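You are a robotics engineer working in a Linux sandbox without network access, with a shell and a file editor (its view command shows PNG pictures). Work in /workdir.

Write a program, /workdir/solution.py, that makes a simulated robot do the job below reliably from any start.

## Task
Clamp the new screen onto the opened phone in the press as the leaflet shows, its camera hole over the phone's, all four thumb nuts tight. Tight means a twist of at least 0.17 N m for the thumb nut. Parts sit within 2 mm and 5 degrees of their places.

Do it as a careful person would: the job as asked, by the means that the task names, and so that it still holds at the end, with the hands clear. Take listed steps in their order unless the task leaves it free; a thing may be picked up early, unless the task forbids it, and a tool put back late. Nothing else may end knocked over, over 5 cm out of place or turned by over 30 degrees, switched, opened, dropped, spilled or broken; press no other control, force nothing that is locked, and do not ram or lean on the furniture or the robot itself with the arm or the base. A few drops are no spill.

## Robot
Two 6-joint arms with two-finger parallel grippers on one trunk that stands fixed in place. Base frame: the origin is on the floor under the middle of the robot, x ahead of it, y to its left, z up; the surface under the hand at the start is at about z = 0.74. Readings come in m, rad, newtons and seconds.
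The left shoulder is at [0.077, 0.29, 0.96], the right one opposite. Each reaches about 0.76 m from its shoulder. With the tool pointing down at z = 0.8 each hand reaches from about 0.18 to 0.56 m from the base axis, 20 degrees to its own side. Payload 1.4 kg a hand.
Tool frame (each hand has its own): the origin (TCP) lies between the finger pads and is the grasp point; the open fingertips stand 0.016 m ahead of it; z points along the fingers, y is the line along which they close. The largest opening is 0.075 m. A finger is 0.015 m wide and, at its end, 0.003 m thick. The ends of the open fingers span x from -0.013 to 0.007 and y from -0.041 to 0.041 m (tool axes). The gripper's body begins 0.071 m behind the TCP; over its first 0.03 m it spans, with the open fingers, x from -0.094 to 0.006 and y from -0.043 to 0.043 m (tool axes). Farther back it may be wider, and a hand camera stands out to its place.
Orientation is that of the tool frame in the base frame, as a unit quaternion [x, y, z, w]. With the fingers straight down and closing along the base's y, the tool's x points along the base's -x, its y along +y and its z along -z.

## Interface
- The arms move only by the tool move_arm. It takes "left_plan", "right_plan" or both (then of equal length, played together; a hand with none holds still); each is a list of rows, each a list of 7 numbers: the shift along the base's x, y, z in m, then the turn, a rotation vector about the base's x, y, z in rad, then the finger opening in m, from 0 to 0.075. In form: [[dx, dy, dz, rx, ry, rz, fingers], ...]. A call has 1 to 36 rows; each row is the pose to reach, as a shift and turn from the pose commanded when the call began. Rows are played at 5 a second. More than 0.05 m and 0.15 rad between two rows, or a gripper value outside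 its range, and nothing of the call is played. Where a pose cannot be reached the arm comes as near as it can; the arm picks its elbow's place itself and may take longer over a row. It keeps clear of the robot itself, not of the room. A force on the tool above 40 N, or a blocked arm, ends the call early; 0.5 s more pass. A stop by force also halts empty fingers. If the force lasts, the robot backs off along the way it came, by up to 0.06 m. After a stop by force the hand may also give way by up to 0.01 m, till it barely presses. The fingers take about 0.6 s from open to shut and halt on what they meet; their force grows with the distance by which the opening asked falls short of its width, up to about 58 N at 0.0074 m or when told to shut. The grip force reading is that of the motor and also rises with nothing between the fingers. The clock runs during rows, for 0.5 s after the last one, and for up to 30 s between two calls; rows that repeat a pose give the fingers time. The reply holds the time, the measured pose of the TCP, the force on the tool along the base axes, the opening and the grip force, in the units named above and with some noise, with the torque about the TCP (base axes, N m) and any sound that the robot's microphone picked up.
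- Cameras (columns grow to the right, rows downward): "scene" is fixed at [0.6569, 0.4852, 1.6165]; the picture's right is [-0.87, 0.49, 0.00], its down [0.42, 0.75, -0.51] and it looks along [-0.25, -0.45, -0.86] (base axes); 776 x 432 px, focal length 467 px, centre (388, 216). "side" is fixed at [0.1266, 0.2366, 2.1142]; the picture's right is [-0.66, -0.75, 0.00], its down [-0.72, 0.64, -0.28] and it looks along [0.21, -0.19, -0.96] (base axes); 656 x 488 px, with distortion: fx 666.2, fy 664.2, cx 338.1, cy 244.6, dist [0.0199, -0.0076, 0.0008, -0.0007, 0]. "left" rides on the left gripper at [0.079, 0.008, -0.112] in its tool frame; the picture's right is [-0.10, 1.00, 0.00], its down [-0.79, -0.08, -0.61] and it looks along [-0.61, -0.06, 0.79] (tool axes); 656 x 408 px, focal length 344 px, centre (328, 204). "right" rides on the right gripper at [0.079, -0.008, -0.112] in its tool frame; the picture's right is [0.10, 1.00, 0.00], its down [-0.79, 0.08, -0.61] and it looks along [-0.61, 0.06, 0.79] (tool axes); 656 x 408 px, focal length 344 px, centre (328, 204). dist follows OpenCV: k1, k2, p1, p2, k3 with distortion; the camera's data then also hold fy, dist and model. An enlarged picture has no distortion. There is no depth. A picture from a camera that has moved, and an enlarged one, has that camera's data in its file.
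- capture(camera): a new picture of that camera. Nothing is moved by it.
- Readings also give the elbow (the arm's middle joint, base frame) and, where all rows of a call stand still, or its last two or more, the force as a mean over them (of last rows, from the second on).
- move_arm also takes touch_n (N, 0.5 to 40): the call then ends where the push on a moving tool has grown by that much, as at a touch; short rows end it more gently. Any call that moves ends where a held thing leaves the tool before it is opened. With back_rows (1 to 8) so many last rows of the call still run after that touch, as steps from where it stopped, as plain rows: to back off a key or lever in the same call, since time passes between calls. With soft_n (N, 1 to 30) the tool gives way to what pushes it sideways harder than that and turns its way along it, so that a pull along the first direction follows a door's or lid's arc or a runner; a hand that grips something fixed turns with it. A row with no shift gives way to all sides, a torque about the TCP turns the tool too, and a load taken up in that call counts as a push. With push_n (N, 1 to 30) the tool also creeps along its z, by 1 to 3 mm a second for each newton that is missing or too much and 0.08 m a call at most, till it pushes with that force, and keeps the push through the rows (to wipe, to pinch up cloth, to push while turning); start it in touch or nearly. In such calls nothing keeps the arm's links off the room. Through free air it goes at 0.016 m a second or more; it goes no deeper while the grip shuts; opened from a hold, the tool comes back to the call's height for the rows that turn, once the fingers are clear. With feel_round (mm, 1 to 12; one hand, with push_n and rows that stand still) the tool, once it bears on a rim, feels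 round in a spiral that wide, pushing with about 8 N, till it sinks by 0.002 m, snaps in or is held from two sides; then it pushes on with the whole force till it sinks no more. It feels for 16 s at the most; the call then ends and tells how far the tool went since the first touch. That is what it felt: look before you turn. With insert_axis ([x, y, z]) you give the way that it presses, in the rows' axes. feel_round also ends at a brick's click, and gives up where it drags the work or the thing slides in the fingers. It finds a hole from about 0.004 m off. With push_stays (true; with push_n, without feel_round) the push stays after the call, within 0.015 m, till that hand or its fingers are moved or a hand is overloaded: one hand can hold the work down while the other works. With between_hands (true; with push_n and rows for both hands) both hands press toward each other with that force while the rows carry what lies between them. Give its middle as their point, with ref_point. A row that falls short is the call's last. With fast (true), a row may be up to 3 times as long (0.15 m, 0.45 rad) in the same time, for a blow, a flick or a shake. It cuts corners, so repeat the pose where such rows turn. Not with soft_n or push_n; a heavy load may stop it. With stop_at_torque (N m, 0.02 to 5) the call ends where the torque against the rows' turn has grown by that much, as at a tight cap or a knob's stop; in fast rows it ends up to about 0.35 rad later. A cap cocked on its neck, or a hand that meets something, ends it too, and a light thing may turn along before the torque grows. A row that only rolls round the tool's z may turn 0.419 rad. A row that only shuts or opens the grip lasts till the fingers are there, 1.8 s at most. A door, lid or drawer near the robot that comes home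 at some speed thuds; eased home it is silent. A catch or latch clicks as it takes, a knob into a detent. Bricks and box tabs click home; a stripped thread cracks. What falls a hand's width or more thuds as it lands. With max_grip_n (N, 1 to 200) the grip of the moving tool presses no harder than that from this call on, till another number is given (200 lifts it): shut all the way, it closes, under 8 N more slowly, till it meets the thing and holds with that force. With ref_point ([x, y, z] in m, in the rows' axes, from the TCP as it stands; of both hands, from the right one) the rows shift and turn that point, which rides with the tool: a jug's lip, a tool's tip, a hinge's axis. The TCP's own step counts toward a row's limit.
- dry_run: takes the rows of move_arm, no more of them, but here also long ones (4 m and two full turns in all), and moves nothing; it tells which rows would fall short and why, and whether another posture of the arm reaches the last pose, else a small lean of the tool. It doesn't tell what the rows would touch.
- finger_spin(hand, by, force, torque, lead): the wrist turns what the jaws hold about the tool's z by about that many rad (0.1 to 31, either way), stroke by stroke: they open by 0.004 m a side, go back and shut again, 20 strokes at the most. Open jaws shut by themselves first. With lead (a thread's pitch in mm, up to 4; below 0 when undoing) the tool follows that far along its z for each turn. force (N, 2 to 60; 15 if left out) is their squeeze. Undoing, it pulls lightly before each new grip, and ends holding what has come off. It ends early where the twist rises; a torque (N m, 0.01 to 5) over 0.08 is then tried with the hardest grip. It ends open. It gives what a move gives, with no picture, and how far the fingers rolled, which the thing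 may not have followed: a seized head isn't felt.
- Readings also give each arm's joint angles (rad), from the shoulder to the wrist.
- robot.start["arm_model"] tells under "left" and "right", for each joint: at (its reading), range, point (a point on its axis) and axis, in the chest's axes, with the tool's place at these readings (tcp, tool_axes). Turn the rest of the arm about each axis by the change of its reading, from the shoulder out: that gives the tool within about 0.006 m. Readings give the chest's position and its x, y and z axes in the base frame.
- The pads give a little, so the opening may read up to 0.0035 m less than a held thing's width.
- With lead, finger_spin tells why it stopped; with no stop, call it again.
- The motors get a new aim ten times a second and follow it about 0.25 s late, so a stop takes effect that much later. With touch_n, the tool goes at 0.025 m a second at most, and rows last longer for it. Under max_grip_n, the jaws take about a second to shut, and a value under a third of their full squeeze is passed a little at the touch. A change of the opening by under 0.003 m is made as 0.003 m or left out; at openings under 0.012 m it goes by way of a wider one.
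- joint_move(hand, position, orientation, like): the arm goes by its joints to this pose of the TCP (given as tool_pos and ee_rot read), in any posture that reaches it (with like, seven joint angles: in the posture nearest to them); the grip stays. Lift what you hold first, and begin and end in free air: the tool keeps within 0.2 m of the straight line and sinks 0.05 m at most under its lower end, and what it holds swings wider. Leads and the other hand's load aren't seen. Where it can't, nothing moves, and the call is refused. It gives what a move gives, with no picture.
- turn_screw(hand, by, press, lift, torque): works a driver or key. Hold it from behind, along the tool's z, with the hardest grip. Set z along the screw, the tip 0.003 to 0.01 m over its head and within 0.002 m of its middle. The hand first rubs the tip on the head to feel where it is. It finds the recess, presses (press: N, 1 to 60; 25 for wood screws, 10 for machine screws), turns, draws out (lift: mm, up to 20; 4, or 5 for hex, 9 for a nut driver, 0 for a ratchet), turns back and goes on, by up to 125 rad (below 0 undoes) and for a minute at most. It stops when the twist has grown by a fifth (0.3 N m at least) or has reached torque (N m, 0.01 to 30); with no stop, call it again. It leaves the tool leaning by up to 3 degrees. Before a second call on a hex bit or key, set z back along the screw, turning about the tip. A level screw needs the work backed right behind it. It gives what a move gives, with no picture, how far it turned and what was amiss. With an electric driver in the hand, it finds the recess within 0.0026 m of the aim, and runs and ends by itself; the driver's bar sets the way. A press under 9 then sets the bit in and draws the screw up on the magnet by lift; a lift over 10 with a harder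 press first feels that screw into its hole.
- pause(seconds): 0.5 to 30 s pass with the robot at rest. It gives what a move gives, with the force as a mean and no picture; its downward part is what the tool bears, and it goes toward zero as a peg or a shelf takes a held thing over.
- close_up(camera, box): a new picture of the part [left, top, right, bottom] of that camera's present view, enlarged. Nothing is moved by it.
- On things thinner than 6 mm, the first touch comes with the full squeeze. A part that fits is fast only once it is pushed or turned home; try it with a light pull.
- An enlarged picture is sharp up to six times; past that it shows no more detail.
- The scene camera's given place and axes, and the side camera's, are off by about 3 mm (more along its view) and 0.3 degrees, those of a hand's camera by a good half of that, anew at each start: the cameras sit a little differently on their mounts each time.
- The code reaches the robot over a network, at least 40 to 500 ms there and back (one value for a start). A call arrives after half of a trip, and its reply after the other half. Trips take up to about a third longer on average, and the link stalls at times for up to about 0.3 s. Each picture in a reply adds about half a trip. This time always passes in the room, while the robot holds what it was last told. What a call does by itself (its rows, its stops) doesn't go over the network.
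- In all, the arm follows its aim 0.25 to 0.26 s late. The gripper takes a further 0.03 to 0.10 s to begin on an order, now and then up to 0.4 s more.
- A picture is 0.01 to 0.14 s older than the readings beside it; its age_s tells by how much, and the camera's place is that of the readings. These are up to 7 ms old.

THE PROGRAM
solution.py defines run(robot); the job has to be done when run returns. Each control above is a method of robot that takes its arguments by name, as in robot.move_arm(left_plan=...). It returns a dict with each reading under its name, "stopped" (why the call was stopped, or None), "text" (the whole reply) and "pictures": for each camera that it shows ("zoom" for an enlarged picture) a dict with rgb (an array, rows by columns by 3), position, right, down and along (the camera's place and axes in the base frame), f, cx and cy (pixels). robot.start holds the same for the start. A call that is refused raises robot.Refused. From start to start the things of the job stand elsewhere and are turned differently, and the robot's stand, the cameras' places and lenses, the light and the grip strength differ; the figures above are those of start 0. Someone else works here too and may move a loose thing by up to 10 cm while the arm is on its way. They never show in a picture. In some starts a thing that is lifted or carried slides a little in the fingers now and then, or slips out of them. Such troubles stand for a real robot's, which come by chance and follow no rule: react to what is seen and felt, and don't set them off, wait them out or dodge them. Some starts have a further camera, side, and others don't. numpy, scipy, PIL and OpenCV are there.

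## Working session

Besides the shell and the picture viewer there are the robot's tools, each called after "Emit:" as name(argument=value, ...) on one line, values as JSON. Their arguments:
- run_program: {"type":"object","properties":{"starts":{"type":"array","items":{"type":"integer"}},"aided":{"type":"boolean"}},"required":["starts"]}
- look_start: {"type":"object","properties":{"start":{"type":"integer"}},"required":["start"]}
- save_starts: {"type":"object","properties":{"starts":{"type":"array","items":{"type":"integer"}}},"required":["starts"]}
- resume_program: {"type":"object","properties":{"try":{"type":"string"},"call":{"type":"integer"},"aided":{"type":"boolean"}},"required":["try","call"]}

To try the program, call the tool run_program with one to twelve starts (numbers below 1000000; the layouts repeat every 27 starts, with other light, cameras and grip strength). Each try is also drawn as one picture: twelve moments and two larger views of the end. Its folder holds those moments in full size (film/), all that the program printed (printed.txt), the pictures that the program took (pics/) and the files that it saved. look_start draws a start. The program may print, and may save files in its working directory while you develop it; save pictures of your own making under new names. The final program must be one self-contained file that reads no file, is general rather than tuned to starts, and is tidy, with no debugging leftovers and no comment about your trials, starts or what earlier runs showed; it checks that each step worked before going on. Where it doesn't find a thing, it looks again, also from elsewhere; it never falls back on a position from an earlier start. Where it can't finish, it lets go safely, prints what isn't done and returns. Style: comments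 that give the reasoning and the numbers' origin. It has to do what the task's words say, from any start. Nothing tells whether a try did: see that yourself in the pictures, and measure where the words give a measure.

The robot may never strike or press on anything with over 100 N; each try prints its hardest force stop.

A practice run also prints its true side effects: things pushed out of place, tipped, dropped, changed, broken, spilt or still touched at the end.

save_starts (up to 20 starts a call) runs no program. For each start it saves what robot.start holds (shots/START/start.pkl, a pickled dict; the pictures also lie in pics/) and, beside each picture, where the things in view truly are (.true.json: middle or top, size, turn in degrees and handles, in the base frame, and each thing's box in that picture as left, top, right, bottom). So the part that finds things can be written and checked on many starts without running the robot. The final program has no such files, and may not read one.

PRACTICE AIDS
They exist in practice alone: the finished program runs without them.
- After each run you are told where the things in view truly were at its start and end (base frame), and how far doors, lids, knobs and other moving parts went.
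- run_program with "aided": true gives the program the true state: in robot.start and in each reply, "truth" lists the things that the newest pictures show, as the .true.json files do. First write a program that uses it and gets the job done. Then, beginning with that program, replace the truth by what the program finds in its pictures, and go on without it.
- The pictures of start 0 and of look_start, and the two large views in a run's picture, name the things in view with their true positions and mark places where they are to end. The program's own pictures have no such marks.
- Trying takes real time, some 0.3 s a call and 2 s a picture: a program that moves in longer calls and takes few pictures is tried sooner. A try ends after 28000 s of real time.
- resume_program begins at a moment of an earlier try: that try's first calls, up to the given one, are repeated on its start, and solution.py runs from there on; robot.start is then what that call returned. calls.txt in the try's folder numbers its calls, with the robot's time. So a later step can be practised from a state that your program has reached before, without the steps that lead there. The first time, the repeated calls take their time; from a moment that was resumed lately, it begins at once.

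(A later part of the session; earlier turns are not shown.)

```bash
cd /workdir; cat src/e_bench.py
```

```text
# ------------------------------------------------------------------------------------------------ the bench

# The turn after which each thing looks the same (0: any turn).
PERIOD = {'bed': np.pi, 'pad': np.pi, 'plate': np.pi, 'phone': 2 * np.pi, 'screen': 2 * np.pi, 'nut': 0,
          'parts tray': np.pi, 'phone tray': 2 * np.pi}
WORK_AREA = (.20, -.55), (.74, .55)       # the part of the table that the arms can work on
SEEN = .40                                # the share of an outline that has to show; chance gives under 0.3


class Thing(Body):
    def __init__(self, kind, pose):
        super().__init__(MODELS[kind], pose)
        self.kind, self.seat = kind, pose if kind == 'bed' else None      # the seat is its pose once it is in the press
        self.low = np.min([solid.low for solid in self.solids], 0)
        self.high = np.max([solid.high for solid in self.solids], 0)

    def loosen(self, shift, angle):
        """Lets fit() move the thing that far (mm, degrees) on its support."""
        if self.kind == 'bed':              # it is fixed to the table, and all else is measured from it
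            return self.expect(self.pose)
        if self.seat:                       # guides and studs hold it there, but a nut goes down as it is turned
            rise = shift if self.kind == 'nut' else .2
            return self.expect(self.seat, spread(np.array([.4, .4, rise]), np.array([.1, .1, .2])))
        # Trays and nuts stand flat; the flat parts may lie on an edge or on each other.
        rise, tilt = (.3, .1) if self.kind in ('nut', 'parts tray', 'phone tray') else (.7 * shift, angle)
        yaw = .01 if self.kind == 'nut' else angle
        self.expect(self.pose, spread(np.array([shift, shift, rise]), np.array([tilt, tilt, yaw])))


class Bench:
    """What is known of the things on the table, and the ways of looking at them."""

    def __init__(self, robot):
        self.robot, self.things = robot, []
        self.arms = [Arm(robot, 'left'), Arm(robot, 'right')]
        picture = robot.start['pictures']['scene']
        self.camera = Body([], given_pose(picture))
        self.overview = View(picture, self.camera)

    def all(self, kind):
        return [thing for thing in self.things if thing.kind == kind]

    def resting(self):
        return [thing for thing in self.things if all(thing is not arm.load for arm in self.arms)]

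    def zoom(self, camera, view, points, margin, most):
        """A new picture of the part of a camera's view that holds the points, enlarged `most` times at the most."""
        pixels = np.clip(view.project(points)[0], 0, view.size)
        half = view.size / 2 * np.clip(((np.ptp(pixels, axis=0) + 2 * margin) / view.size).max(), 1 / most, 1)
        middle = np.clip((pixels.min(0) + pixels.max(0)) / 2, half, view.size - half)
        box = [float(edge) for edge in (*(middle - half), *(middle + half))]
        return self.robot.close_up(camera=camera, box=box)['pictures']['zoom']

    # The scene camera.

    def enlarge(self, centre, radius):
        """An enlarged scene picture of what lies within `radius` of `centre`."""
        ring = np.array(centre) + radius * np.array([[np.cos(a), np.sin(a), 0] for a in np.arange(8) * np.pi / 4])
        return View(self.zoom('scene', self.overview, np.vstack([ring, ring + [0, 0, .03]]), 0, 6), self.camera)

    def floor(self, point):
        """The height of the mat or the tray's floor at a point."""
        inside = any(tray.solids[0].distance(tray.pose.inv()([[*point[:2], TABLE + 5 * MM]]))[0] < 0
                     for tray in self.all('parts tray') + self.all('phone tray'))
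        return TABLE + 4 * MM * inside

    def judge(self, view, kind, pose):
        """Fits a thing that may be at `pose`; returns how well it shows, and the thing."""
        on_table = kind in ('bed', 'parts tray', 'phone tray')
        thing = Thing(kind, flat(*pose.p[:2], TABLE if on_table else self.floor(pose.p), pose.yaw))
        sight = pose.p - view.pose.p
        if kind == 'screen':                # it may lie on the phone or the rest, so its height is open
            thing.pose = pose
        thing.pose.p[:2] = pose.p[:2] + (thing.pose.p - pose.p)[2] * sight[:2] / sight[2]
        rise, tilt = (6, 4) if kind == 'screen' else (.2, .1) if on_table or kind == 'nut' else (1.5, 1)
        thing.expect(thing.pose, spread(np.array([4, 4, rise]), np.array([tilt, tilt, .01 if kind == 'nut' else 3])))
        pixel = np.linalg.norm(sight) / view.f
        others = [other for other in self.resting() if 'tray' not in other.kind]
        seek(view, thing, [thing], others, min(pixel / (1.2 * MM), 1), 60)
        return support(fit([view], [thing], others, (3, 1.5)), [thing]), thing

    def find(self, kind, count=1):
        """Searches the work area for things of a kind and adds them, checking each guess in an enlarged picture."""
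        z = TABLE + {'screen': 11, 'bed': 0, 'parts tray': 0, 'phone tray': 0}.get(kind, 4) * MM
        radius = max(solid.radius for solid in MODELS[kind]) + .02
        for guess in sweep(self.overview, MODELS[kind], *WORK_AREA, z, PERIOD[kind], count + 3):
            if len(self.all(kind)) < count and all(np.linalg.norm(guess.p - t.pose.p) > .02 for t in self.all(kind)):
                view = self.enlarge(guess.p, radius)
                turns = (0, np.pi) if PERIOD[kind] > np.pi else (0, np.pi / 2) if kind == 'parts tray' else (0,)
                shown, thing = max((self.judge(view, kind, guess @ flat(0, 0, 0, yaw)) for yaw in turns), key=lambda r: r[0])
                if shown > SEEN:
                    self.things.append(thing)
        return len(self.all(kind)) >= count

    def survey(self):
        self.overview = View(self.robot.capture(camera='scene')['pictures']['scene'], self.camera)
        self.things = []
        for kind in ('bed', 'parts tray', 'phone tray', 'screen', 'phone', 'pad', 'plate', 'nut'):
            self.find(kind, 4 if kind == 'nut' else 1)
        self.bed = self.all('bed')[0]
        self.bed.expect(flat(*self.bed.pose.p[:2], TABLE, wrap(self.bed.pose.yaw, np.pi)))

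    # The hand cameras.

    def calibrate(self, arm):
        """Measures where the hand's camera sits, which is told only to 2 mm, from the fingertips in its picture."""
        picture = self.robot.close_up(camera=arm.hand, box=[164, 90, 492, 294])['pictures']['zoom']
        camera = Body([], arm.given_lens, spread(2.5, .15))
        view, tips = View(picture, camera), Body(fingers(WIDE_OPEN, 'dark'), Pose())
        seek(view, camera, [tips], draws=60)
        shown = support(fit([view], [tips], (), (3, 1.5, 1.5), 2), [tips])
        if shown > SEEN:
            arm.lens = camera.pose
        return shown > SEEN

    def look(self, arm, target=None, focus=()):
        """Takes a picture from the hand and fits the held part, the hand itself and the things around it.

        The picture is enlarged on the things in `focus`.  The target is sought over a wider range than the
        others.  Returns how well each thing shows."""
        hand = Body([], arm.pose)
        if arm.load:
            arm.load.pose = hand.pose @ arm.grip
        if focus:
            whole = View(self.robot.start['pictures'][arm.hand], hand, arm.lens)
            points = np.vstack([thing.pose(solid.points) for thing in focus for solid in thing.solids])
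            picture = self.zoom(arm.hand, whole, points, 45, 2)
        else:
            picture = self.robot.capture(camera=arm.hand)['pictures'][arm.hand]
        view = View(picture, hand, arm.lens)
        scale = 200 / view.f                # searches run on pictures shrunk to a focal length of 200 px
        hiding, shown = [Rider(fingers(arm.width) + GRIPPER_BODY, hand)], {}
        if arm.load:
            # The fingers fix the part sideways; it can slide between them and pivot about their line.  They hide
            # a nut's width, which alone would tell its distance, so that stays as it was grasped.
            slide = np.array([2.5, .6, .1 if arm.load.kind == 'nut' else 2.5])
            arm.load.expect(hand.pose @ arm.grip, spread(slide, np.array([1, 3, 1]), hand.pose.R @ SIGHT))
            seek(view, arm.load, [arm.load], hiding, scale, 100)
            shown[arm.load] = support(fit([view], [arm.load], hiding, (3, 1.5, 1.5)), [arm.load])
            arm.grip = hand.pose.inv() @ arm.load.pose
            hiding.append(Rider(arm.load.solids, hand, arm.grip))
        causes = arm.causes(arm.read)
        doubt = np.linalg.cholesky(causes @ arm.doubt @ causes.T + spread(1.5, .4) ** 2)
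        hand.expect(hand.pose, doubt)
        things = [thing for thing in self.resting() if np.linalg.norm(thing.pose.p - hand.pose.p) < .40]
        for thing in things:
            thing.loosen(1.5, .7)
        seek(view, hand, things, hiding, scale)
        if target:
            hand.doubt = None
            target.loosen(4, 2.5)
            seek(view, target, [target], hiding + [thing for thing in things if thing is not target], scale, 100)
            hand.doubt = doubt
        outlines = fit([view], things, hiding, (4, 2, 1.5))
        shown.update({thing: support(outlines, [thing]) for thing in things})
        if max(shown[thing] for thing in things) > SEEN:
            arm.learn(hand.pose, hand.covariance)
        for thing in things:
            if shown[thing] < SEEN:
                thing.pose = thing.prior
        if arm.load:
            arm.load.pose = hand.pose @ arm.grip
        return shown
```

```bash
cd /workdir; cat src/f_plans.py; cat src/g_job.py
```

```text
# -------------------------------------------------------------------------------------------------- planning

def grasp_pose(lean, along, tip):
    """The tool over a part: its fingertips `along` from the middle, their lowest corner `tip` above the underside."""
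    return Pose([along - 10 * MM * np.sin(lean), 0, tip + FINGERTIP * np.cos(lean) + HALF_TIP * abs(np.sin(lean))],
                leaning(0, lean))


class Hold:
    """How a kind of part is taken by its sides (sizes in mm, force in N).

    The press is too far off for fingers that point straight down, so they lean, and keep that lean while they
    hold the part.  Each grasp has a cost, since a strong lean gives a poor view and an end gives a poor hold."""

    def __init__(self, kind, width, height, tip, shifts, force):
        self.width, self.height, self.tip, self.force = width * MM, height * MM, tip * MM, force
        self.skin = skin([solid for solid in MODELS[kind] if solid.hard], 6 * MM)
        self.turns = [flat(0, 0, 0, yaw) for yaw in np.arange(0, 2 * np.pi - 1e-6, PERIOD[kind] or 15 * DEG)]
        choices = [(flip, lean, along) for flip in ((0, np.pi) if len(self.turns) == 1 else (0,))
                   for lean in range(0, 50, 4) for along in shifts]
        self.grasps = [flat(0, 0, 0, flip) @ grasp_pose(lean * DEG, along * MM, tip * MM) for flip, lean, along in choices]
        self.costs = np.array([(lean / 36) ** 4 + (along / 43) ** 2 for _, lean, along in choices])


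SHIFTS = (-36, -24, -12, 0, 12, 24)
HOLDS = {'pad': Hold('pad', 59.6, 8, 0, SHIFTS, 25),
         'phone': Hold('phone', 59, 9, 0, SHIFTS, 30),
         'screen': Hold('screen', 59.9, 3, 0, SHIFTS, 30),
         'plate': Hold('plate', 13.7, 36, 18, (-12, 0), 40),
         'nut': Hold('nut', 23.6, 15, 2.5, (0,), 25)}
ROOMS = {2 * MM: 2.5, 5 * MM: .7, 8 * MM: .2, 12 * MM: 0}      # free space beside the fingers, and its cost
REGRASP = 1.5                                                  # the cost of setting a part down on the way


def gap(points, things, limit=15 * MM):
    """How near the points come to the things, if nearer than `limit`."""
    least = limit
    for thing in things:
        local = thing.pose.inv()(points)
        local = local[((local > thing.low - limit) & (local < thing.high + limit)).all(1)]
        for solid in thing.solids if len(local) else ():
            near = local[((local > solid.low - least) & (local < solid.high + least)).all(1)]
            if solid.hard and len(near):
                least = min(least, solid.distance(near).min())
    return least


def room_at(tool, hold, others):
    """The free space beside each finger; none if the hand is in the way of something.

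    The fingertips are meant to end on what the part lies on, so they are tried a little higher."""
    tool, free = tool.raised(2 * MM), 0
    if tool(BODY_SKIN)[:, 2].min() > TABLE + RIM + 5 * MM:
        for room in ROOMS:
            if gap(tool(hand_skin(hold.width + 2 * room)), [other for other in others if 'tray' not in other.kind], MM) <= 0:
                break
            free = room
    return free


class Stop:
    """The best way for an arm to take or leave a part at `pose` with a grasp; alike turns of the part are tried."""

    def __init__(self, arm, hold, grasp, pose, others):
        self.cost = np.inf
        options = [(max(arm.strain(arm.reading_for((pose @ alike @ grasp).raised(lift))) for lift in (0, .03)), alike)
                   for alike in hold.turns]
        for strain, alike in sorted(options, key=lambda option: option[0]):
            if strain < self.cost:
                room = room_at(pose @ alike @ grasp, hold, others)
                if room and strain + ROOMS[room] < self.cost:
                    self.cost, self.alike, self.pose = strain + ROOMS[room], alike, pose @ alike
                    self.opening = hold.width + room        # half of the room inside the fingers, half outside


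def plan(bench, thing, goal, obstacles, aside=False):
    """The first move of the cheapest way to bring a thing to `goal`: the arm, the grasp, and its two Stops.

    Where no arm can do it in one move, or the thing has to go `aside` first, the way leads over the free mat,
    which lies 0.13 to 0.38 m before the bed."""
    hold, others = HOLDS[thing.kind], [other for other in bench.things if other is not thing]
    ways = [(arm, grasp) for arm in bench.arms for grasp in hold.grasps]
    starts = [Stop(arm, hold, grasp, thing.pose, others) for arm, grasp in ways]
    ends = [Stop(arm, hold, grasp, goal, obstacles) for arm, grasp in ways]
    own = np.tile(hold.costs, 2)
    start, end = (np.array([stop.cost for stop in stops]) for stops in (starts, ends))
    spots = [flat(bench.bed.pose.p[0] - back, y, TABLE, yaw) for back in (.20, .24, .28)
             for y in np.arange(-.30, .31, .06) for yaw in np.arange(0, PERIOD[thing.kind] or 1e-6, 20 * DEG)]
    lying = [[spot @ alike for alike in hold.turns] for spot in spots]
    p, R = np.array([[pose.p for pose in row] for row in lying]), np.array([[pose.R for pose in row] for row in lying])
    strains = np.array([arm.strain(Pose(p + R @ grasp.p, R @ grasp.R)).min(1) for arm, grasp in ways])
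    strains[strains > 1] = np.inf           # there the readings' error is not yet known
    detour = np.array([np.linalg.norm(spot.p - thing.pose.p) + np.linalg.norm(spot.p - goal.p) for spot in spots])
    while True:
        # What it costs to finish from each spot: first in one move, then in one or two.
        rest = (strains + (own + end)[:, None]).min(0) + REGRASP + detour
        rest = np.minimum(rest, (strains + (own + (strains + rest).min(1))[:, None]).min(0) + REGRASP + detour)
        totals = np.c_[strains + rest, end + (np.inf if aside else 0)] + (own + start)[:, None]
        way, spot = np.unravel_index(totals.argmin(), totals.shape)
        if totals[way, spot] == np.inf:
            raise Trouble(f'no arm can bring the {thing.kind} to its place')
        arm, grasp = ways[way]
        if spot == len(spots):
            return arm, grasp, starts[way], ends[way], True
        stop = Stop(arm, hold, grasp, spots[spot], others)
        if stop.cost < np.inf and gap(stop.pose(hold.skin), others, .03) > .025:
            return arm, grasp, starts[way], stop, False
        strains[:, spot] = np.inf


STROKE_OPENING = 37 * MM                    # between two strokes the fingers clear a nut by 6.5 mm a side
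HEADINGS = np.arange(176, -177, -8) * DEG   # clockwise, as seen from above


def plan_strokes(bench, nut):
    """The arm, grasp and headings for the longest stroke that turns a nut on its stud, of 160 degrees at the most."""
    others, points, strokes = [other for other in bench.things if other is not nut], hand_skin(STROKE_OPENING), []
    for arm in bench.arms:
        for lean in range(0, 50, 4):
            grasp, run = grasp_pose(lean * DEG, 0, 3.5 * MM), []
            for heading in HEADINGS:
                tool = flat(*nut.seat.p[:2], TABLE + NUT_DOWN, heading) @ grasp
                strain = arm.strain(arm.reading_for(tool))
                if strain < 1.5 and gap(tool(points), others, 3 * MM) > 2.5 * MM:
                    run = run[-20:] + [(heading, strain)]
                    headings, strains = np.array(run).T
                    strokes.append((len(run) - 2 * (lean / 36) ** 4 - strains.max(), arm, grasp, headings))
                else:
                    run = []
    if not any(len(headings) > 3 for *_, headings in strokes):
        raise Trouble('no arm can turn a nut')
    return max(strokes, key=lambda stroke: stroke[0])[1:]


# -------------------------------------------------------------------------------------------------- handling

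NO_PUSH = np.zeros(3)


class Handler(Bench):
    """Takes parts and puts them down."""

    def travel(self, arm, goal):
        """Goes up, across and down to `goal`, no higher than needed: a part that slips out should not fall far."""
        points, start, things = hand_skin(arm.opening), arm.pose, self.resting()
        if arm.load:
            points = np.vstack([points, arm.grip(HOLDS[arm.load.kind].skin)])
        for z in TABLE + np.arange(.02, .2, .012):
            up, over = (pose.raised(max(z - pose.p[2], 0)) for pose in (start, goal))
            if all(pose(points)[:, 2].min() > TABLE + 15 * MM and gap(pose(points), things) > 14 * MM
                   for pose in [up] + arm.line(up, over, .015)):
                break
        if up.p[2] > start.p[2]:
            arm.move(up, step=.012)
        if np.linalg.norm(goal.p - start.p) > .1:
            arm.latest = np.zeros(6)
        arm.move(over)
        if over.p[2] > goal.p[2]:
            arm.move(goal, step=.012)

    def park(self, arm):
        if np.linalg.norm(arm.pose.p - arm.rest.p) > .05:
            self.travel(arm, arm.rest)

    def take_turn(self, arm):
        for other in self.arms:
            if other is not arm:
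                self.park(other)

    def see(self, arm, thing, zoom=True):
        """Looks from the hand, and makes sure that the thing and the held part show where they are expected."""
        wanted = [thing] + [arm.load] * bool(arm.load)
        shown = self.look(arm, thing if thing.kind == 'nut' or not thing.seat else None, wanted if zoom else ())
        shown[self.bed] = max(shown.get(part, 0) for part in self.things if part.seat)
        for thing in wanted:
            if shown.get(thing, 0) < SEEN:
                raise Trouble(f'the {arm.hand} camera does not show the {thing.kind} where it was')

    def vantage(self, tool):
        """Back along the fingers from a tool pose: safe even if the hand is 20 mm off, and with a wide view."""
        pose = tool @ Pose([.015, 0, -.11])
        return pose.raised(max(TABLE + .12 - pose.p[2], 0))

    def pick(self, arm, thing, grasp, stop):
        hold = HOLDS[thing.kind]
        thing.pose, thing.seat = stop.pose, None
        self.take_turn(arm)
        arm.opening = min(stop.opening, WIDE_OPEN)
        self.travel(arm, self.vantage(thing.pose @ grasp))
        self.see(arm, thing, zoom=False)
        self.travel(arm, (thing.pose @ grasp).raised(hold.height - hold.tip + .02))
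        self.see(arm, thing)
        for _ in range(3):
            arm.move((thing.pose @ grasp).raised(hold.height - hold.tip + 4 * MM), step=.006)
            arm.settle((thing.pose @ grasp).raised(hold.height - hold.tip + 4 * MM), 1.2 * MM, rise=.4)
            self.see(arm, thing)
            if np.linalg.norm(arm.pose.minus(thing.pose @ grasp) * [.5, 1, 0, .03, .03, .03]) < 1.5 * MM:
                break
        tool = thing.pose @ grasp
        if hold.tip:
            arm.move(tool, step=.004)
            arm.settle(tool, 1.2 * MM, rise=1)
        else:
            trays = self.all('parts tray') + self.all('phone tray')
            if any(gap(tool.raised(3 * MM)(hand_skin(arm.opening + more * MM)), trays) <= 0 for more in (-6, 0, 6)):
                # A tray's rim is under a finger: the fingers go down to it, then closer to the part, then on.
                arm.move(tool.raised(max(TABLE + RIM - 1.5 * MM - thing.pose.p[2], 0)), step=.004, push=NO_PUSH)
                arm.set_fingers(hold.width + 2 * MM)
            arm.touch_down(tool)
        arm.set_fingers(0, hold.force)
        log('  closed', mm([arm.width]), d6(arm.pose.minus(tool)), arm.force)
        if not -4.5 * MM < arm.width - hold.width < 1.5 * MM:
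            raise Trouble(f'the fingers did not close on the {thing.kind}')
        arm.load, arm.grip = thing, grasp.inv()
        if thing.kind == 'pad':             # it is squeezed narrower, and would else seem farther from the camera
            thing.solids = pad(arm.width / MM + .5)
        arm.move(arm.pose.raised(.02), step=.005)
        if self.look(arm, focus=[thing])[thing] < SEEN:
            raise Trouble(f'the {thing.kind} does not show in the fingers')
        log('  grip', d6(arm.grip.inv().minus(grasp)))

    def release(self, arm, opening):
        thing = arm.load
        thing.pose = arm.pose @ arm.grip
        arm.set_fingers(opening)
        arm.load, thing.solids = None, MODELS[thing.kind]
        arm.move(arm.pose.raised(.025), step=.006)

    def put_down(self, arm, stop):
        thing = arm.load
        self.travel(arm, stop.pose.raised(.02) @ arm.grip.inv())
        self.look(arm)
        arm.touch_down(stop.pose @ arm.grip.inv())
        self.release(arm, stop.opening)
        thing.pose = flat(*thing.pose.p[:2], TABLE, thing.pose.yaw)

    def hover(self, arm, pose, within):
        """Brings the held part to a pose over the press, by sight."""
        for _ in range(3):
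            arm.move(pose @ arm.grip.inv(), step=.006)
            arm.settle(pose @ arm.grip.inv(), within)
            self.see(arm, self.bed)
            if np.linalg.norm(arm.load.pose.minus(pose) * [1, 1, .7, .03, .06, .06]) < 1.3 * within:
                break
        log('  hover', d6(arm.load.pose.minus(pose)))

    def slide_in(self, arm, goal):
        """Lays a flat part between the guides, which leave it less room than the arm can hit.

        So it goes in with one corner first and is slid against the guides, which then line it up."""
        side, level = arm.side, goal.p[2] - TABLE
        corner = self.bed.pose @ Pose([-63 * MM, side * 30 * MM, level])

        def tilted(ahead, inward, height, pitch, roll):
            shift = np.array([ahead * MM, -side * inward * MM, GUIDE_TOP - level + height * MM])
            return corner @ Pose(shift, turn([-side * roll * DEG, -pitch * DEG, 0])) @ corner.inv() @ goal

        deep, pitch, roll, down = (-2.8, 3, 6, -1.5) if arm.load.kind == 'screen' else (-7, 5, 10, 0)
        self.travel(arm, tilted(9, 5, 32, pitch, roll) @ arm.grip.inv())
        self.see(arm, self.bed)
        self.hover(arm, tilted(9, 5, 4, pitch, roll), 1.3 * MM)
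        for way, push in [((3, 5, deep, pitch, roll), (0, 0, 0)),
                          ((0, 5, deep, pitch, roll), (-1.5, 0, down)),
                          ((0, 4, deep, 0, roll), (-1.2, 0, down)),
                          ((0, 0, deep, 0, roll), (-.6, 1.5, down)),
                          ((0, 0, deep, 0, 0), (-.4, 1.2, down))]:
            arm.move(tilted(*way) @ arm.grip.inv(), step=.005, push=np.array(push) * [1, side, 1])
            self.see(arm, self.bed)
        return goal

    def thread_on(self, arm, goal):
        """Sets the plate or a nut on the studs, and returns where it seems to belong.

        The hand's camera looks nearly level, and may misjudge the studs' distance by 4 mm.  So the part is rubbed
        lightly to and fro on their tops, along the line of sight, till it sinks."""
        part = arm.load
        top = goal.raised(TABLE + STUD_TOP - goal.p[2] - (4 * MM if part.kind == 'plate' else 0))
        self.travel(arm, top.raised(.02) @ arm.grip.inv())
        self.see(arm, self.bed)
        self.hover(arm, top.raised(3 * MM), .8 * MM)
        sight = (top.p - (arm.pose @ arm.lens).p) * [1, 1, 0]
        for along in (0, 2, 4, 6, 3, 0, -2, -4, -1, 2, 5):
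            pose = Pose(top.p + along * MM * sight / np.linalg.norm(sight), top.R)
            arm.move(pose.raised(-1.5 * MM) @ arm.grip.inv(), step=.0015, push=np.array([0, 0, -.7]))
            if along in (6, -4):
                self.see(arm, self.bed)
            log('  rub', along, d6((arm.pose @ arm.grip).minus(top)), arm.force)
            if (arm.pose @ arm.grip).p[2] < top.p[2] - 2.7 * MM:
                break
        return Pose([*(arm.pose @ arm.grip).p[:2], goal.p[2]], goal.R)

    def insert(self, arm, stop):
        thing = arm.load
        for _ in range(3):
            way = self.thread_on if thing.kind in ('plate', 'nut') else self.slide_in
            arm.touch_down(way(arm, stop.pose) @ arm.grip.inv())
            self.see(arm, self.bed)
            log('  end', d6(thing.pose.minus(stop.pose)), arm.force, tr(thing.kind)[:4])
            if abs(thing.pose.p[2] - stop.pose.p[2]) < 2 * MM:
                break
        self.release(arm, stop.opening)
        thing.pose = thing.seat = stop.pose
        self.see(arm, thing)
        log('  placed', d6(thing.pose.minus(stop.pose)))

    def screw(self, nut, turns, brisk):
        """Turns a nut down by so many turns, stroke by stroke; if it is tight before that, returns how many it took."""
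        arm, grasp, headings = plan_strokes(self, nut)
        log('strokes', arm.hand, 'lean %.0f' % (np.arccos(-grasp.R[2, 2]) / DEG), headings[[0, -1]] / DEG)

        def tool(heading):
            return flat(*nut.seat.p, heading) @ grasp

        def swing(start, end, brisk, **options):
            count = int(abs(end - start) / (17 if brisk else 6) / DEG) + 1
            shares = np.linspace(0, 1, count + 1 + brisk)[1:]
            shares -= brisk * np.sin(2 * np.pi * shares) / 12
            return arm.move(*[tool(start + (end - start) * share) for share in shares], step=.15, fast=brisk, **options)

        def gauge():
            self.see(arm, nut)
            nut.seat = flat(*nut.seat.p[:2], np.clip(nut.pose.p[2], TABLE + NUT_DOWN, TABLE + NUT_SET_ON))
            log('  gauge', mm(nut.pose.p - nut.seat.p * [1, 1, 0] - [0, 0, TABLE]), nut_yaw(nut), tr('plate'))

        self.take_turn(arm)
        arm.opening = STROKE_OPENING
        for heading in (headings[-1], np.median(headings), headings[0])[2 * (not brisk):]:      # the readings' error changes on the way
            self.travel(arm, tool(heading).raised(.03))
            gauge()
        arm.move(tool(headings[0]), step=.006)
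        done, stops = 0, 0
        for count in range(200):
            if count % 6 == 0:
                gauge()
                arm.settle(tool(headings[0]), 2 * MM, rise=1)
            before = arm.pose.minus(tool(headings[0]))
            arm.opening, end = 0, max(headings[-1], headings[0] - 2 * np.pi * (turns - done))
            whole = swing(headings[0], end, brisk, push=NO_PUSH, stop_at_torque=.25, max_grip_n=15)
            reached = headings[0] - (headings[0] - (arm.pose @ grasp.inv()).yaw + .5) % (2 * np.pi) + .5
            stroke = (headings[0] - reached) / (2 * np.pi)
            log('  stroke %.0f' % (stroke * 360), whole, d6(before), 'end', d6(arm.pose.minus(tool(reached))), mm([arm.width]), arm.force, arm.torque * 100, nut_yaw(nut))
            if not -4.5 * MM < arm.width - HOLDS['nut'].width < 1.5 * MM:
                raise Trouble('the fingers did not close on a nut')
            done += stroke
            nut.seat = nut.seat.raised(max(-PITCH * stroke, TABLE + NUT_DOWN - nut.seat.p[2]))
            stops = 0 if whole else stops + 1
            arm.opening = STROKE_OPENING
            if stops == 2 or done > turns - .02:
                break
            swing(reached, headings[0], True)
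        arm.move(arm.pose.raised(.025), step=.006)
        gauge()
        return done if stops == 2 else None

    def bring(self, thing, goal, aside=False):
        while True:
            others = [other for other in self.things if other is not thing]
            arm, grasp, start, end, final = plan(self, thing, goal, others, aside)
            log('plan', thing.kind, describe((arm, grasp, start, end, final)))
            self.pick(arm, thing, grasp, start)
            if final:
                return self.insert(arm, end)
            self.put_down(arm, end)
            if aside:
                return

    def prepare(self):
        for arm in self.arms:
            self.park(arm)
        self.survey()
        for arm in self.arms:
            self.calibrate(arm)
            self.take_turn(arm)
            hold = HOLDS['pad']
            over = self.bed.pose.raised(.045)
            grasp = min(zip(hold.grasps, hold.costs), key=lambda way: way[1] + arm.strain(over @ way[0]))[0]
            self.travel(arm, self.vantage(over @ grasp))
            self.see(arm, self.bed, zoom=False)
            self.travel(arm, over.raised(.03) @ grasp)
            self.see(arm, self.bed)
```

```bash
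cd /workdir; cat dev/debug.py; cat dev/x3.py; cat dev/x8.py; cat dev/x9.py; cat dev/ed.py; cat dev/v.py; ls runs | tail -10; df -h . | tail -1
```

```text
# ======== development hooks ========
import time as _time, os as _os
_T0=_time.time(); _count=[0]; _robot=[None]; _truth=[[]]; _clock=[0]
SAVE=True; LOOKLOG=[True]
def log(*a): print('[%4.0f|%3d|%4.0fs]'%(_time.time()-_T0,_count[0],_clock[0]),*a,flush=True)
class Spy:
    def __init__(s,r): s._r=r; s.start=r.start; s.Refused=r.Refused
    def __getattr__(s,n):
        f=getattr(s._r,n)
        def g(**k):
            _count[0]+=1; rep=f(**k)
            if 'truth' in rep and rep['truth']: _truth[0]=rep['truth']
            _clock[0]=rep.get('time_s',_clock[0]); _robot[0]=rep if n=='move_arm' else _robot[0]
            if n=='move_arm':
                extra=[l for l in rep['text'].split('\n') if l.strip() and not l.startswith(('left_','right_','chest','time_s')) and 'joints allow' not in l]
                if rep['stopped'] or any(w in ' '.join(extra) for w in('sound','reach','short','heard')): log('   reply:',rep['stopped'],extra)
            return rep
        return g
_last=[None]
_fit=fit
def fit(views,bodies,hiding=(),widths=(6,3,1.5),spacing=4.0):
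    o=_fit(views,bodies,hiding,widths,spacing)
    if spacing<=4: _last.append(o); del _last[:-3]
    return o
def _save(name,outs):
    if not SAVE: return
    im=outs[0].view.rgb[...,::-1].astype(np.uint8).copy()
    for o in outs:
        gap,like=o.match(2); px=o.view.project(o.points())[0]
        for p,l in zip(px,like): cv2.circle(im,tuple(int(v) for v in np.round(p*16)),14,(0,int(255*min(1,1.5*l)),int(255*max(0,1-1.5*l))),-1,cv2.LINE_AA,4)
    cv2.imwrite('v%03d_%s.jpg'%(_count[0],name),im)
def mm(v): return '('+' '.join('%.1f'%(x*1000) for x in v)+')'
def dg(v): return '('+' '.join('%.1f'%(x/DEG) for x in v)+')'
def d6(v): return mm(v[:3])+dg(v[3:])
def pp(P): return mm(P.p-[0,0,TABLE])+'y%.1f t%.1f'%(P.yaw/DEG,P.tilt/DEG)
_judge=Bench.judge
def judge(s,view,kind,pose):
    r=_judge(s,view,kind,pose); (r[0]<.5 and 'tray' not in kind) and log('judge',kind,'%.2f'%r[0],pp(r[1].pose)); _save('j_'+kind.replace(' ','')+'%.0f'%(100*r[0]),_last[-1]); return r
Bench.judge=judge
_cal=Bench.calibrate
def calibrate(s,arm):
    r=_cal(s,arm); log('calibrate',arm.hand,r,d6(arm.lens.minus(arm.given_lens))); _save('cal',_last[-1]); return r
Bench.calibrate=calibrate
_look=Bench.look
def look(s,arm,*a,**k):
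    before=arm.pose; r0=arm.read; g0=arm.grip; t=_time.time()
    r=_look(s,arm,*a,**k)
    outs=[o[0] for o in _last if o and o[0].view is _last[-1][0].view]
    if LOOKLOG[0]: log('look',arm.hand[0],'surp',d6(arm.pose.minus(before)),'err',d6(arm.pose.minus(arm.read)),' '.join('%s:%.2f'%(th.kind[:5],v) for th,v in r.items() if v>0),('grip '+d6(arm.grip.minus(g0)) if arm.load and g0 else ''),'%.1fs'%(_time.time()-t))
    _save('look',outs); return r
Bench.look=look
def tr(name): return [(t['centre'],t['yaw']+90,t['tilt'],t['foot_top_z']) for t in _truth[0] if name in t['name']]

np.set_printoptions(precision=1,suppress=True,linewidth=200)
def describe(r):
    arm,g,a,b,final=r; t=a.pose@g
    lean=np.arccos(-g.R[2,2]); al=(g.p[0]+10*MM*g.R[0,2])*np.sign(-g.R[0,0])
    return '%s lean %2.0f along %3.0f hd %4.0f c %.1f o%2.0f -> (%.2f %.2f %4.0f) c %.1f o%2.0f'%(arm.hand[0],lean/DEG,al/MM,np.arctan2(-t.R[0,1],t.R[1,1])/DEG,a.cost,a.opening/MM,*b.pose.p[:2],b.pose.yaw/DEG,b.cost,b.opening/MM)
import pickle as _pk
def dump(B,name):
    st=dict(things=[(t.kind,t.pose.p,t.pose.R,t.seat and (t.seat.p,t.seat.R)) for t in B.things],
      arms=[{k:((v.p,v.R) if isinstance(v,Pose) else v) for k,v in a.__dict__.items() if k not in('robot','load','grip')} for a in B.arms],call=_count[0],pics={k:v for k,v in B.robot.start['pictures'].items()})
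    _pk.dump(st,open('state_%s.pkl'%name,'wb')); log('DUMP',name)
def restore(robot,path,cls):
    st=_pk.load(open(path,'rb')); R=Spy(robot); R.start=dict(robot.start); R.start['pictures']=st['pics']
    for k,v in _pk.load(open('/workdir/shots/0/start.pkl','rb')).items(): R.start.setdefault(k,v)
    B=cls(R); _count[0]=st['call']
    for k,p,Rm,seat in st['things']:
        t=Thing(k,Pose(p,Rm)); t.seat=seat and Pose(*seat); B.things.append(t)
    B.bed=B.all('bed')[0]
    for a,d in zip(B.arms,st['arms']): a.__dict__.update({k:(Pose(*v) if isinstance(v,tuple) else v) for k,v in d.items()}); a.told_opening=a.opening
    return B
def nut_yaw(nut):
    c=[t for t in _truth[0] if 'nut' in t['name']]
    if not c: return ''
    t=min(c,key=lambda t:np.linalg.norm(np.array(t['centre'][:2])-nut.pose.p[:2])); return 'T %s %s'%(t['yaw'],t['foot_top_z'][0])
def run(robot):
    B=Handler(Spy(robot)); LOOKLOG[0]=False
    try:
        B.prepare()
        for kind in ('pad','phone','screen','plate'):
            S=B.all('screen')[0]
            if kind=='phone': B.bring(S,B.bed.pose.raised(.031),True)
            th=B.all(kind)[0]; B.bring(th,B.bed.pose.raised(LEVELS[kind])); dump(B,kind)
        for nut,at in zip(B.all('nut'),STUDS): B.bring(nut,B.bed.pose@Pose([at[0]*MM,at[1]*MM,NUT_SET_ON]))
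        dump(B,'nuts')
    except Trouble as e: log('TROUBLE',e)
def run(robot):
    B=restore(robot,'/workdir/runs/032_start5/state_nuts.pkl',Handler); LOOKLOG[0]=False
    try:
        for nut in B.all('nut'): B.screw(nut,5.5,True)
        dump(B,'down')
        for k in range(2):
            for nut in B.all('nut'): log('TIGHT',B.screw(nut,1.2,False))
            dump(B,'round%d'%k)
    except Trouble as e: log('TROUBLE',e)
def run(robot):
    B=restore(robot,'/workdir/runs/033_start5/state_down.pkl',Handler); LOOKLOG[0]=False
    nut=B.all('nut')[1]
    arm,grasp,H=plan_strokes(B,nut); log(arm.hand,H[[0,-1]]/DEG)
    tool=lambda h: flat(*nut.seat.p,h)@grasp
    B.take_turn(arm); arm.opening=STROKE_OPENING
    R=B.robot
    class Fake:
        start=R.start
        def capture(s,**k): return s.rep
    def burst(tag):
        reps=[]; t0=_clock[0]
        for k in range(7):
            reps.append(R.capture(camera=arm.hand))
            if k>=3: _time.sleep(.3)
        F=Fake(); B.robot=F
        for rep in reps:
            F.rep=rep; pic=rep['pictures'][arm.hand]; B.look(arm)
            log(tag,'t',rep.get('time_s',0)-t0,pic.get('age_s'),'pic-read',d6((given_pose(pic)@arm.given_lens.inv()).minus(arm.read)),'err',d6(arm.pose.minus(arm.read)))
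        B.robot=R
    B.travel(arm,tool(H[-1]).raised(.03)); burst('arrive')
    arm.move(tool(H[-4]).raised(.03)); burst('back')
    arm.move(tool(H[-8]).raised(.03)); arm.move(tool(H[-4]).raised(.03)); burst('forth')
def sub(path, old, new, count=1):
    path='/workdir/src/'+path if '/' not in path else path
    s=open(path).read(); assert s.count(old)>=1, (path, old); open(path,'w').write(s.replace(old,new,count))
def between(path, start, end, new):
    path='/workdir/src/'+path if '/' not in path else path
    s=open(path).read(); a=s.index(start); b=s.index(end,a) if end else len(s); open(path,'w').write(s[:a]+new+s[b:])
import sys,glob,cv2,numpy as np
run=glob.glob('/workdir/runs/%s*'%sys.argv[1])[0]; f=sorted(glob.glob(run+'/v*.jpg'),key=lambda x:int(x.split('/v')[-1].split('_')[0]))
T=[]
for n in map(int,sys.argv[2:]):
    p=min(f,key=lambda x:abs(int(x.split('/v')[-1].split('_')[0])-n)); im=cv2.resize(cv2.imread(p),(656,408)); cv2.putText(im,p.split('/')[-1][:-4],(4,400),0,.5,(0,255,255),1); T.append(im)
if len(T)%2 and len(T)>1: T.append(T[0]*0)
cv2.imwrite('/workdir/dev/m.png',T[0] if len(T)==1 else np.vstack([np.hstack(T[i:i+2]) for i in range(0,len(T),2)]))
027_start0
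028_start27
029_start5
030_start5
031_start5
032_start5
033_start5
034_start5
035_start5
036_start5
/dev/vda        252G  2.5G   79G   4% /
```

View /workdir/start0/pics/000_scene.png

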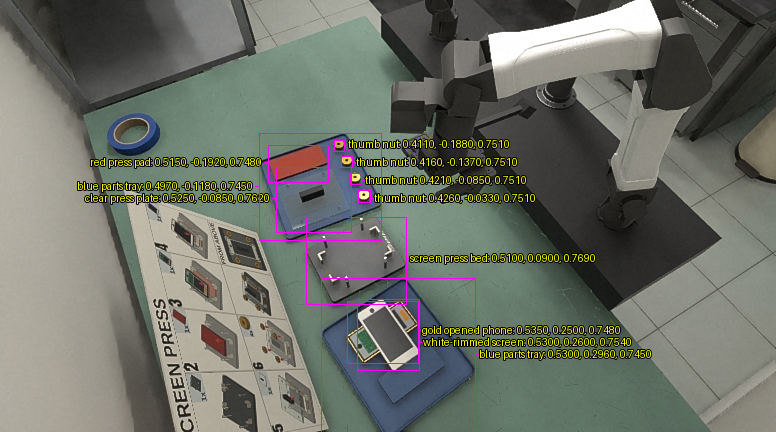

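```bash
cd /workdir; ls runs/034_start5 | head -30; cut -c1-220 runs/034_start5/printed.txt | grep -v look | head -90
```

```text
calls.txt
film
film.png
pics
printed.txt
solution.py
state_tight.pkl
v548_look.jpg
v550_look.jpg
v594_look.jpg
v596_look.jpg
v598_look.jpg
v600_look.jpg
v602_look.jpg
v604_look.jpg
v606_look.jpg
v609_look.jpg
v611_look.jpg
v623_look.jpg
v625_look.jpg
v643_look.jpg
v645_look.jpg
[ 680|545|   0s] left [ 32. -72.]
[ 704|553|1005s] stroke True 71 32.2 [-1.  9.  7.] T 48.0 0.786 None
[ 720|555|1016s] stroke True 72 34.1 [ -8. -10.   2.] T -23.0 0.786 None
[ 737|557|1027s] stroke True 72 34.1 [5. 2. 6.] T -97.0 0.786 None
[ 757|559|1041s] stroke True 72 32.7 [-2.  1. 10.] T -165.0 0.786 None
[ 764|561|1048s]    reply: stopped in row 4 (left hand): the torque grew by the amount asked; the commanded pose is now the measured one ['stopped in row 4 (left hand): the torque grew by the amount asked; the commanded 
[ 764|561|1048s] stroke False 3 34.0 [15.  5. -1.] T -168.0 0.786 stopped in row 4 (left hand): the torque grew by the amount asked; the commanded pose is now the measured one
[ 765|562|1048s]   step (0.0 1.0 1.4)(0.0 -0.3 0.6) (22.8) 34.2 [11.  7. 11.] T -172.0 0.786
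[ 768|563|1049s]   step (0.1 1.4 0.9)(-0.0 -0.2 0.8) (22.8) 35.0 [11. -8. 18.] T -176.0 0.786
[ 769|564|1050s]   step (0.1 0.8 2.0)(-0.2 -0.0 1.3) (22.8) 34.2 [ 1. 12. 22.] T 179.0 0.786
[ 771|565|1051s]   step (0.1 0.6 1.8)(-0.3 0.1 1.1) (22.8) 34.7 [-3.  1. 21.] T 174.0 0.786
[ 772|566|1052s]   step (0.3 0.5 1.3)(-0.5 0.2 1.3) (22.8) 33.9 [ 0.  7. 15.] T 174.0 0.786
[ 774|567|1053s]   step (0.5 0.2 1.2)(-0.3 0.2 1.0) (22.4) 32.2 [ 8.  4. 10.] T 174.0 0.786
[ 775|568|1054s]   step (0.9 0.1 1.1)(-0.7 -0.1 1.6) (22.4) 30.9 [-4. -2. 15.] T 174.0 0.786
[ 777|569|1055s]   step (0.7 -0.0 1.3)(-0.8 -0.0 1.8) (22.4) 31.3 [-9.  4. 19.] T 172.0 0.786
[ 779|570|1056s]   step (0.5 0.0 1.8)(-0.8 0.1 1.7) (22.4) 31.7 [-10.   9.  22.] T 168.0 0.786
[ 781|571|1057s]   step (0.5 0.0 1.6)(-0.9 0.1 1.9) (22.4) 32.5 [-8. 11. 23.] T 164.0 0.786
[ 783|572|1058s]   step (0.5 0.1 2.1)(-0.7 0.6 2.0) (22.4) 33.0 [-2.  8. 20.] T 162.0 0.786
[ 785|573|1059s]   step (0.3 0.6 1.9)(-0.7 0.4 2.1) (22.8) 34.0 [-3.  9. 31.] T 162.0 0.786
[ 787|574|1060s]   opened T 162.0 0.786
[ 791|576|1065s]    reply: stopped in row 4 (left hand): the torque grew by the amount asked; the commanded pose is now the measured one ['stopped in row 4 (left hand): the torque grew by the amount asked; the commanded 
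[ 791|576|1065s] stroke False 1 34.5 [ -7. -15.  -2.] T 162.0 0.786 stopped in row 4 (left hand): the torque grew by the amount asked; the commanded pose is now the measured one
[ 792|577|1065s]   step (1.4 1.1 1.6)(0.1 -0.3 1.6) (22.8) 34.8 [-10.  -3.  22.] T 162.0 0.786
[ 794|578|1066s]   step (1.2 1.0 1.3)(-0.2 -0.4 1.9) (22.8) 34.0 [-7. -2. 15.] T 161.0 0.786
[ 796|579|1067s]   step (1.7 0.6 1.8)(-0.3 -0.3 0.9) (22.4) 32.4 [-2.  0.  6.] T 161.0 0.786
[ 797|580|1068s]   step (1.6 0.3 1.9)(-0.2 -0.5 1.5) (22.4) 31.4 [ 1. -5. 15.] T 161.0 0.786
[ 799|581|1069s]   step (1.7 -0.2 2.2)(-0.5 -0.6 2.1) (22.4) 32.0 [-3.  2. 29.] T 161.0 0.786
[ 801|582|1070s]   step (1.3 -0.1 1.4)(-0.4 -0.4 2.0) (22.8) 33.5 [-5.  1. 28.] T 161.0 0.786
[ 803|583|1071s]   step (1.6 -0.5 1.1)(-0.5 -0.2 1.9) (22.8) 34.5 [-5.  6. 24.] T 160.0 0.786
[ 805|584|1072s]   step (2.1 -0.6 1.8)(-0.8 -0.5 1.7) (22.8) 34.0 [-4.  5. 16.] T 160.0 0.786
[ 807|585|1073s]   step (1.9 -0.8 1.7)(-0.5 -0.6 1.0) (22.8) 33.4 [-9.  1. 21.] T 160.0 0.786
[ 808|586|1074s]   step (1.4 -0.7 2.0)(-0.5 -0.3 1.3) (22.4) 31.2 [-5.  0. 21.] T 160.0 0.786
[ 810|587|1075s]   step (1.2 -0.5 2.0)(-0.6 -0.2 2.0) (22.4) 31.6 [-4.  4. 22.] T 160.0 0.786
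[ 812|588|1076s]   step (0.4 -0.1 2.1)(-0.4 -0.1 2.2) (22.4) 32.2 [-10.  13.  28.] T 159.0 0.786
[ 813|589|1077s]   opened T 159.0 0.786
[ 816|591|1081s] all [(103.0, 0.787), (105.0, 0.786), (159.0, 0.786), (127.0, 0.786)]
[ 816|591|1081s] right [104. -40.]
[ 841|601|1108s] miss (-1.2 0.0 -2.4)(0.0 0.3 0.1) [ 1.3  0.2 -1. ] [-0.1  3.3  2.6 -1.4  4.3  0.5] [ 5.6  8.5 13.4  4.1  0.3 -0.6] [  3.3  -0.4 -11.5   8.4  -1.3  -2.8]
[ 843|602|1108s] miss (-0.6 -0.4 -2.7)(-0.1 0.2 0.4)
[ 851|603|1112s] miss (-4.0 -3.9 -9.5)(-1.2 1.1 0.4) [-0.3 -3.2 -3.9] [-0.2 10.  16.  -1.3 -3.6  9.2] [  6.4  11.6   7.1  11.1  -4.5 -13.7] [  3.3  -0.4 -11.5   8.4  -1.3  -2.8]
[ 852|604|1112s] miss (0.4 -0.3 -2.5)(-0.5 0.3 0.3)
[ 854|605|1114s] miss (1.1 0.3 -2.0)(-0.4 0.1 0.4)
[ 866|614|1128s]    reply: stopped in row 4 (right hand): the torque grew by the amount asked; the commanded pose is now the measured one ['stopped in row 4 (right hand): the torque grew by the amount asked; the commande
[ 866|614|1128s] stroke False 2 32.5 [  8. -19.  -5.] T -11.0 0.786 stopped in row 4 (right hand): the torque grew by the amount asked; the commanded pose is now the measured one
[ 868|615|1129s]   step (0.2 0.5 0.3)(-0.4 -0.0 1.7) (22.4) 32.4 [  4. -13.  17.] T -14.0 0.786
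[ 870|616|1130s]   step (0.0 0.6 -0.1)(-0.3 -0.0 1.8) (22.4) 32.3 [ 7.  1. 26.] T -18.0 0.786
[ 872|617|1131s]   step (-0.2 0.9 0.6)(-0.3 -0.3 1.8) (22.4) 32.0 [ 0. 17. 23.] T -23.0 0.786
[ 874|618|1132s]   step (-0.2 0.8 0.3)(-0.3 -0.0 2.1) (22.4) 32.3 [-8. -3. 18.] T -27.0 0.786
[ 876|619|1133s]   step (-0.1 0.8 0.6)(-0.5 -0.1 2.1) (22.4) 32.1 [ 3. 16. 32.] T -32.0 0.786
[ 877|620|1134s]   opened T -32.0 0.786
[ 878|621|1136s] all [(103.0, 0.787), (-32.0, 0.786), (154.0, 0.786), (127.0, 0.786)]
[ 878|621|1136s] right [ 72. -16.]
[ 893|628|1149s] stroke True 72 34.3 [ 5. -6.  2.] T 56.0 0.786 None
[ 906|630|1160s]    reply: stopped in row 15 (right hand): the torque grew by the amount asked; the commanded pose is now the measured one ['stopped in row 15 (right hand): the torque grew by the amount asked; the comman
[ 906|630|1160s] stroke False 47 33.7 [17. -5. -2.] T 7.0 0.786 stopped in row 15 (right hand): the torque grew by the amount asked; the commanded pose is now the measured one
[ 908|631|1161s]   step (0.6 0.4 -2.2)(0.2 -0.4 0.3) (22.4) 33.6 [-5. -2.  8.] T 3.0 0.786
[ 910|632|1162s]   step (0.6 0.0 -2.3)(0.1 -0.5 0.6) (22.4) 33.2 [  2. -16.  13.] T -2.0 0.786
[ 911|633|1163s]   step (0.7 -0.3 -2.8)(-0.0 -0.4 0.3) (22.4) 33.3 [ 16. -24.  18.] T -8.0 0.786
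[ 913|634|1164s]   step (0.7 -0.8 -3.1)(-0.0 -0.2 0.3) (22.4) 32.9 [  5. -19.  14.] T -13.0 0.786
[ 915|635|1164s]   step (0.3 -1.2 -3.3)(-0.1 0.0 -0.0) (22.4) 33.2 [ 12. -26.  17.] T -18.0 0.786
[ 916|636|1165s]   step (-0.0 -1.8 -3.8)(-0.0 0.0 0.7) (22.4) 33.9 [ -1. -21.  28.] T -22.0 0.786
[ 918|637|1166s]   step (-0.4 -2.1 -4.1)(0.0 0.2 0.4) (22.4) 33.5 [12.  1. 11.] T -28.0 0.786
[ 920|638|1167s]   step (9.3 5.0 13.7)(1.4 -3.3 0.9) (22.4) 33.6 [-12.  14.  35.] T -32.0 0.786
[ 922|639|1168s]   opened T -32.0 0.786
[ 923|640|1171s] all [(102.0, 0.787), (-32.0, 0.786), (154.0, 0.786), (-32.0, 0.786)]
[ 924|640|1171s] left [  56. -104.]
[ 945|649|1195s] stroke True 72 34.4 [11.  6.  4.] T 31.0 0.786 None
[ 959|651|1206s] stroke True 72 33.7 [ -5. -11.   1.] T -43.0 0.786 None
[ 973|653|1218s] stroke True 72 33.4 [-8.  8. -1.] T -114.0 0.786 None
[ 986|655|1230s] stroke True 72 33.5 [-16.   4.   6.] T 173.0 0.786 None
[ 996|657|1239s]    reply: stopped in row 11 (left hand): the torque grew by the amount asked; the commanded pose is now the measured one ['stopped in row 11 (left hand): the torque grew by the amount asked; the commande
[ 996|657|1239s] stroke False 32 33.5 [-2.  1. -4.] T 141.0 0.786 stopped in row 11 (left hand): the torque grew by the amount asked; the commanded pose is now the measured one
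[ 998|658|1240s]   step (0.1 -0.4 -0.4)(-0.5 -0.1 1.1) (22.4) 33.2 [20.  4. 14.] T 139.0 0.786
[ 999|659|1241s]   step (0.6 -0.7 -0.1)(-0.4 -0.2 1.5) (22.4) 32.9 [ 7.  0. 25.] T 135.0 0.786
[1001|660|1242s]   step (0.7 -1.3 0.4)(-0.5 -0.3 1.6) (22.4) 32.7 [ 7. -3. 23.] T 132.0 0.786
[1002|661|1243s]   step (0.4 -1.8 0.0)(-0.6 -0.3 1.8) (22.4) 32.8 [ 1.  7. 31.] T 128.0 0.786
[1004|662|1244s]   opened T 128.0 0.786
[1005|663|1246s] all [(128.0, 0.786), (-32.0, 0.786), (154.0, 0.786), (-31.0, 0.786)]
[1005|663|1246s] DUMP tight
```

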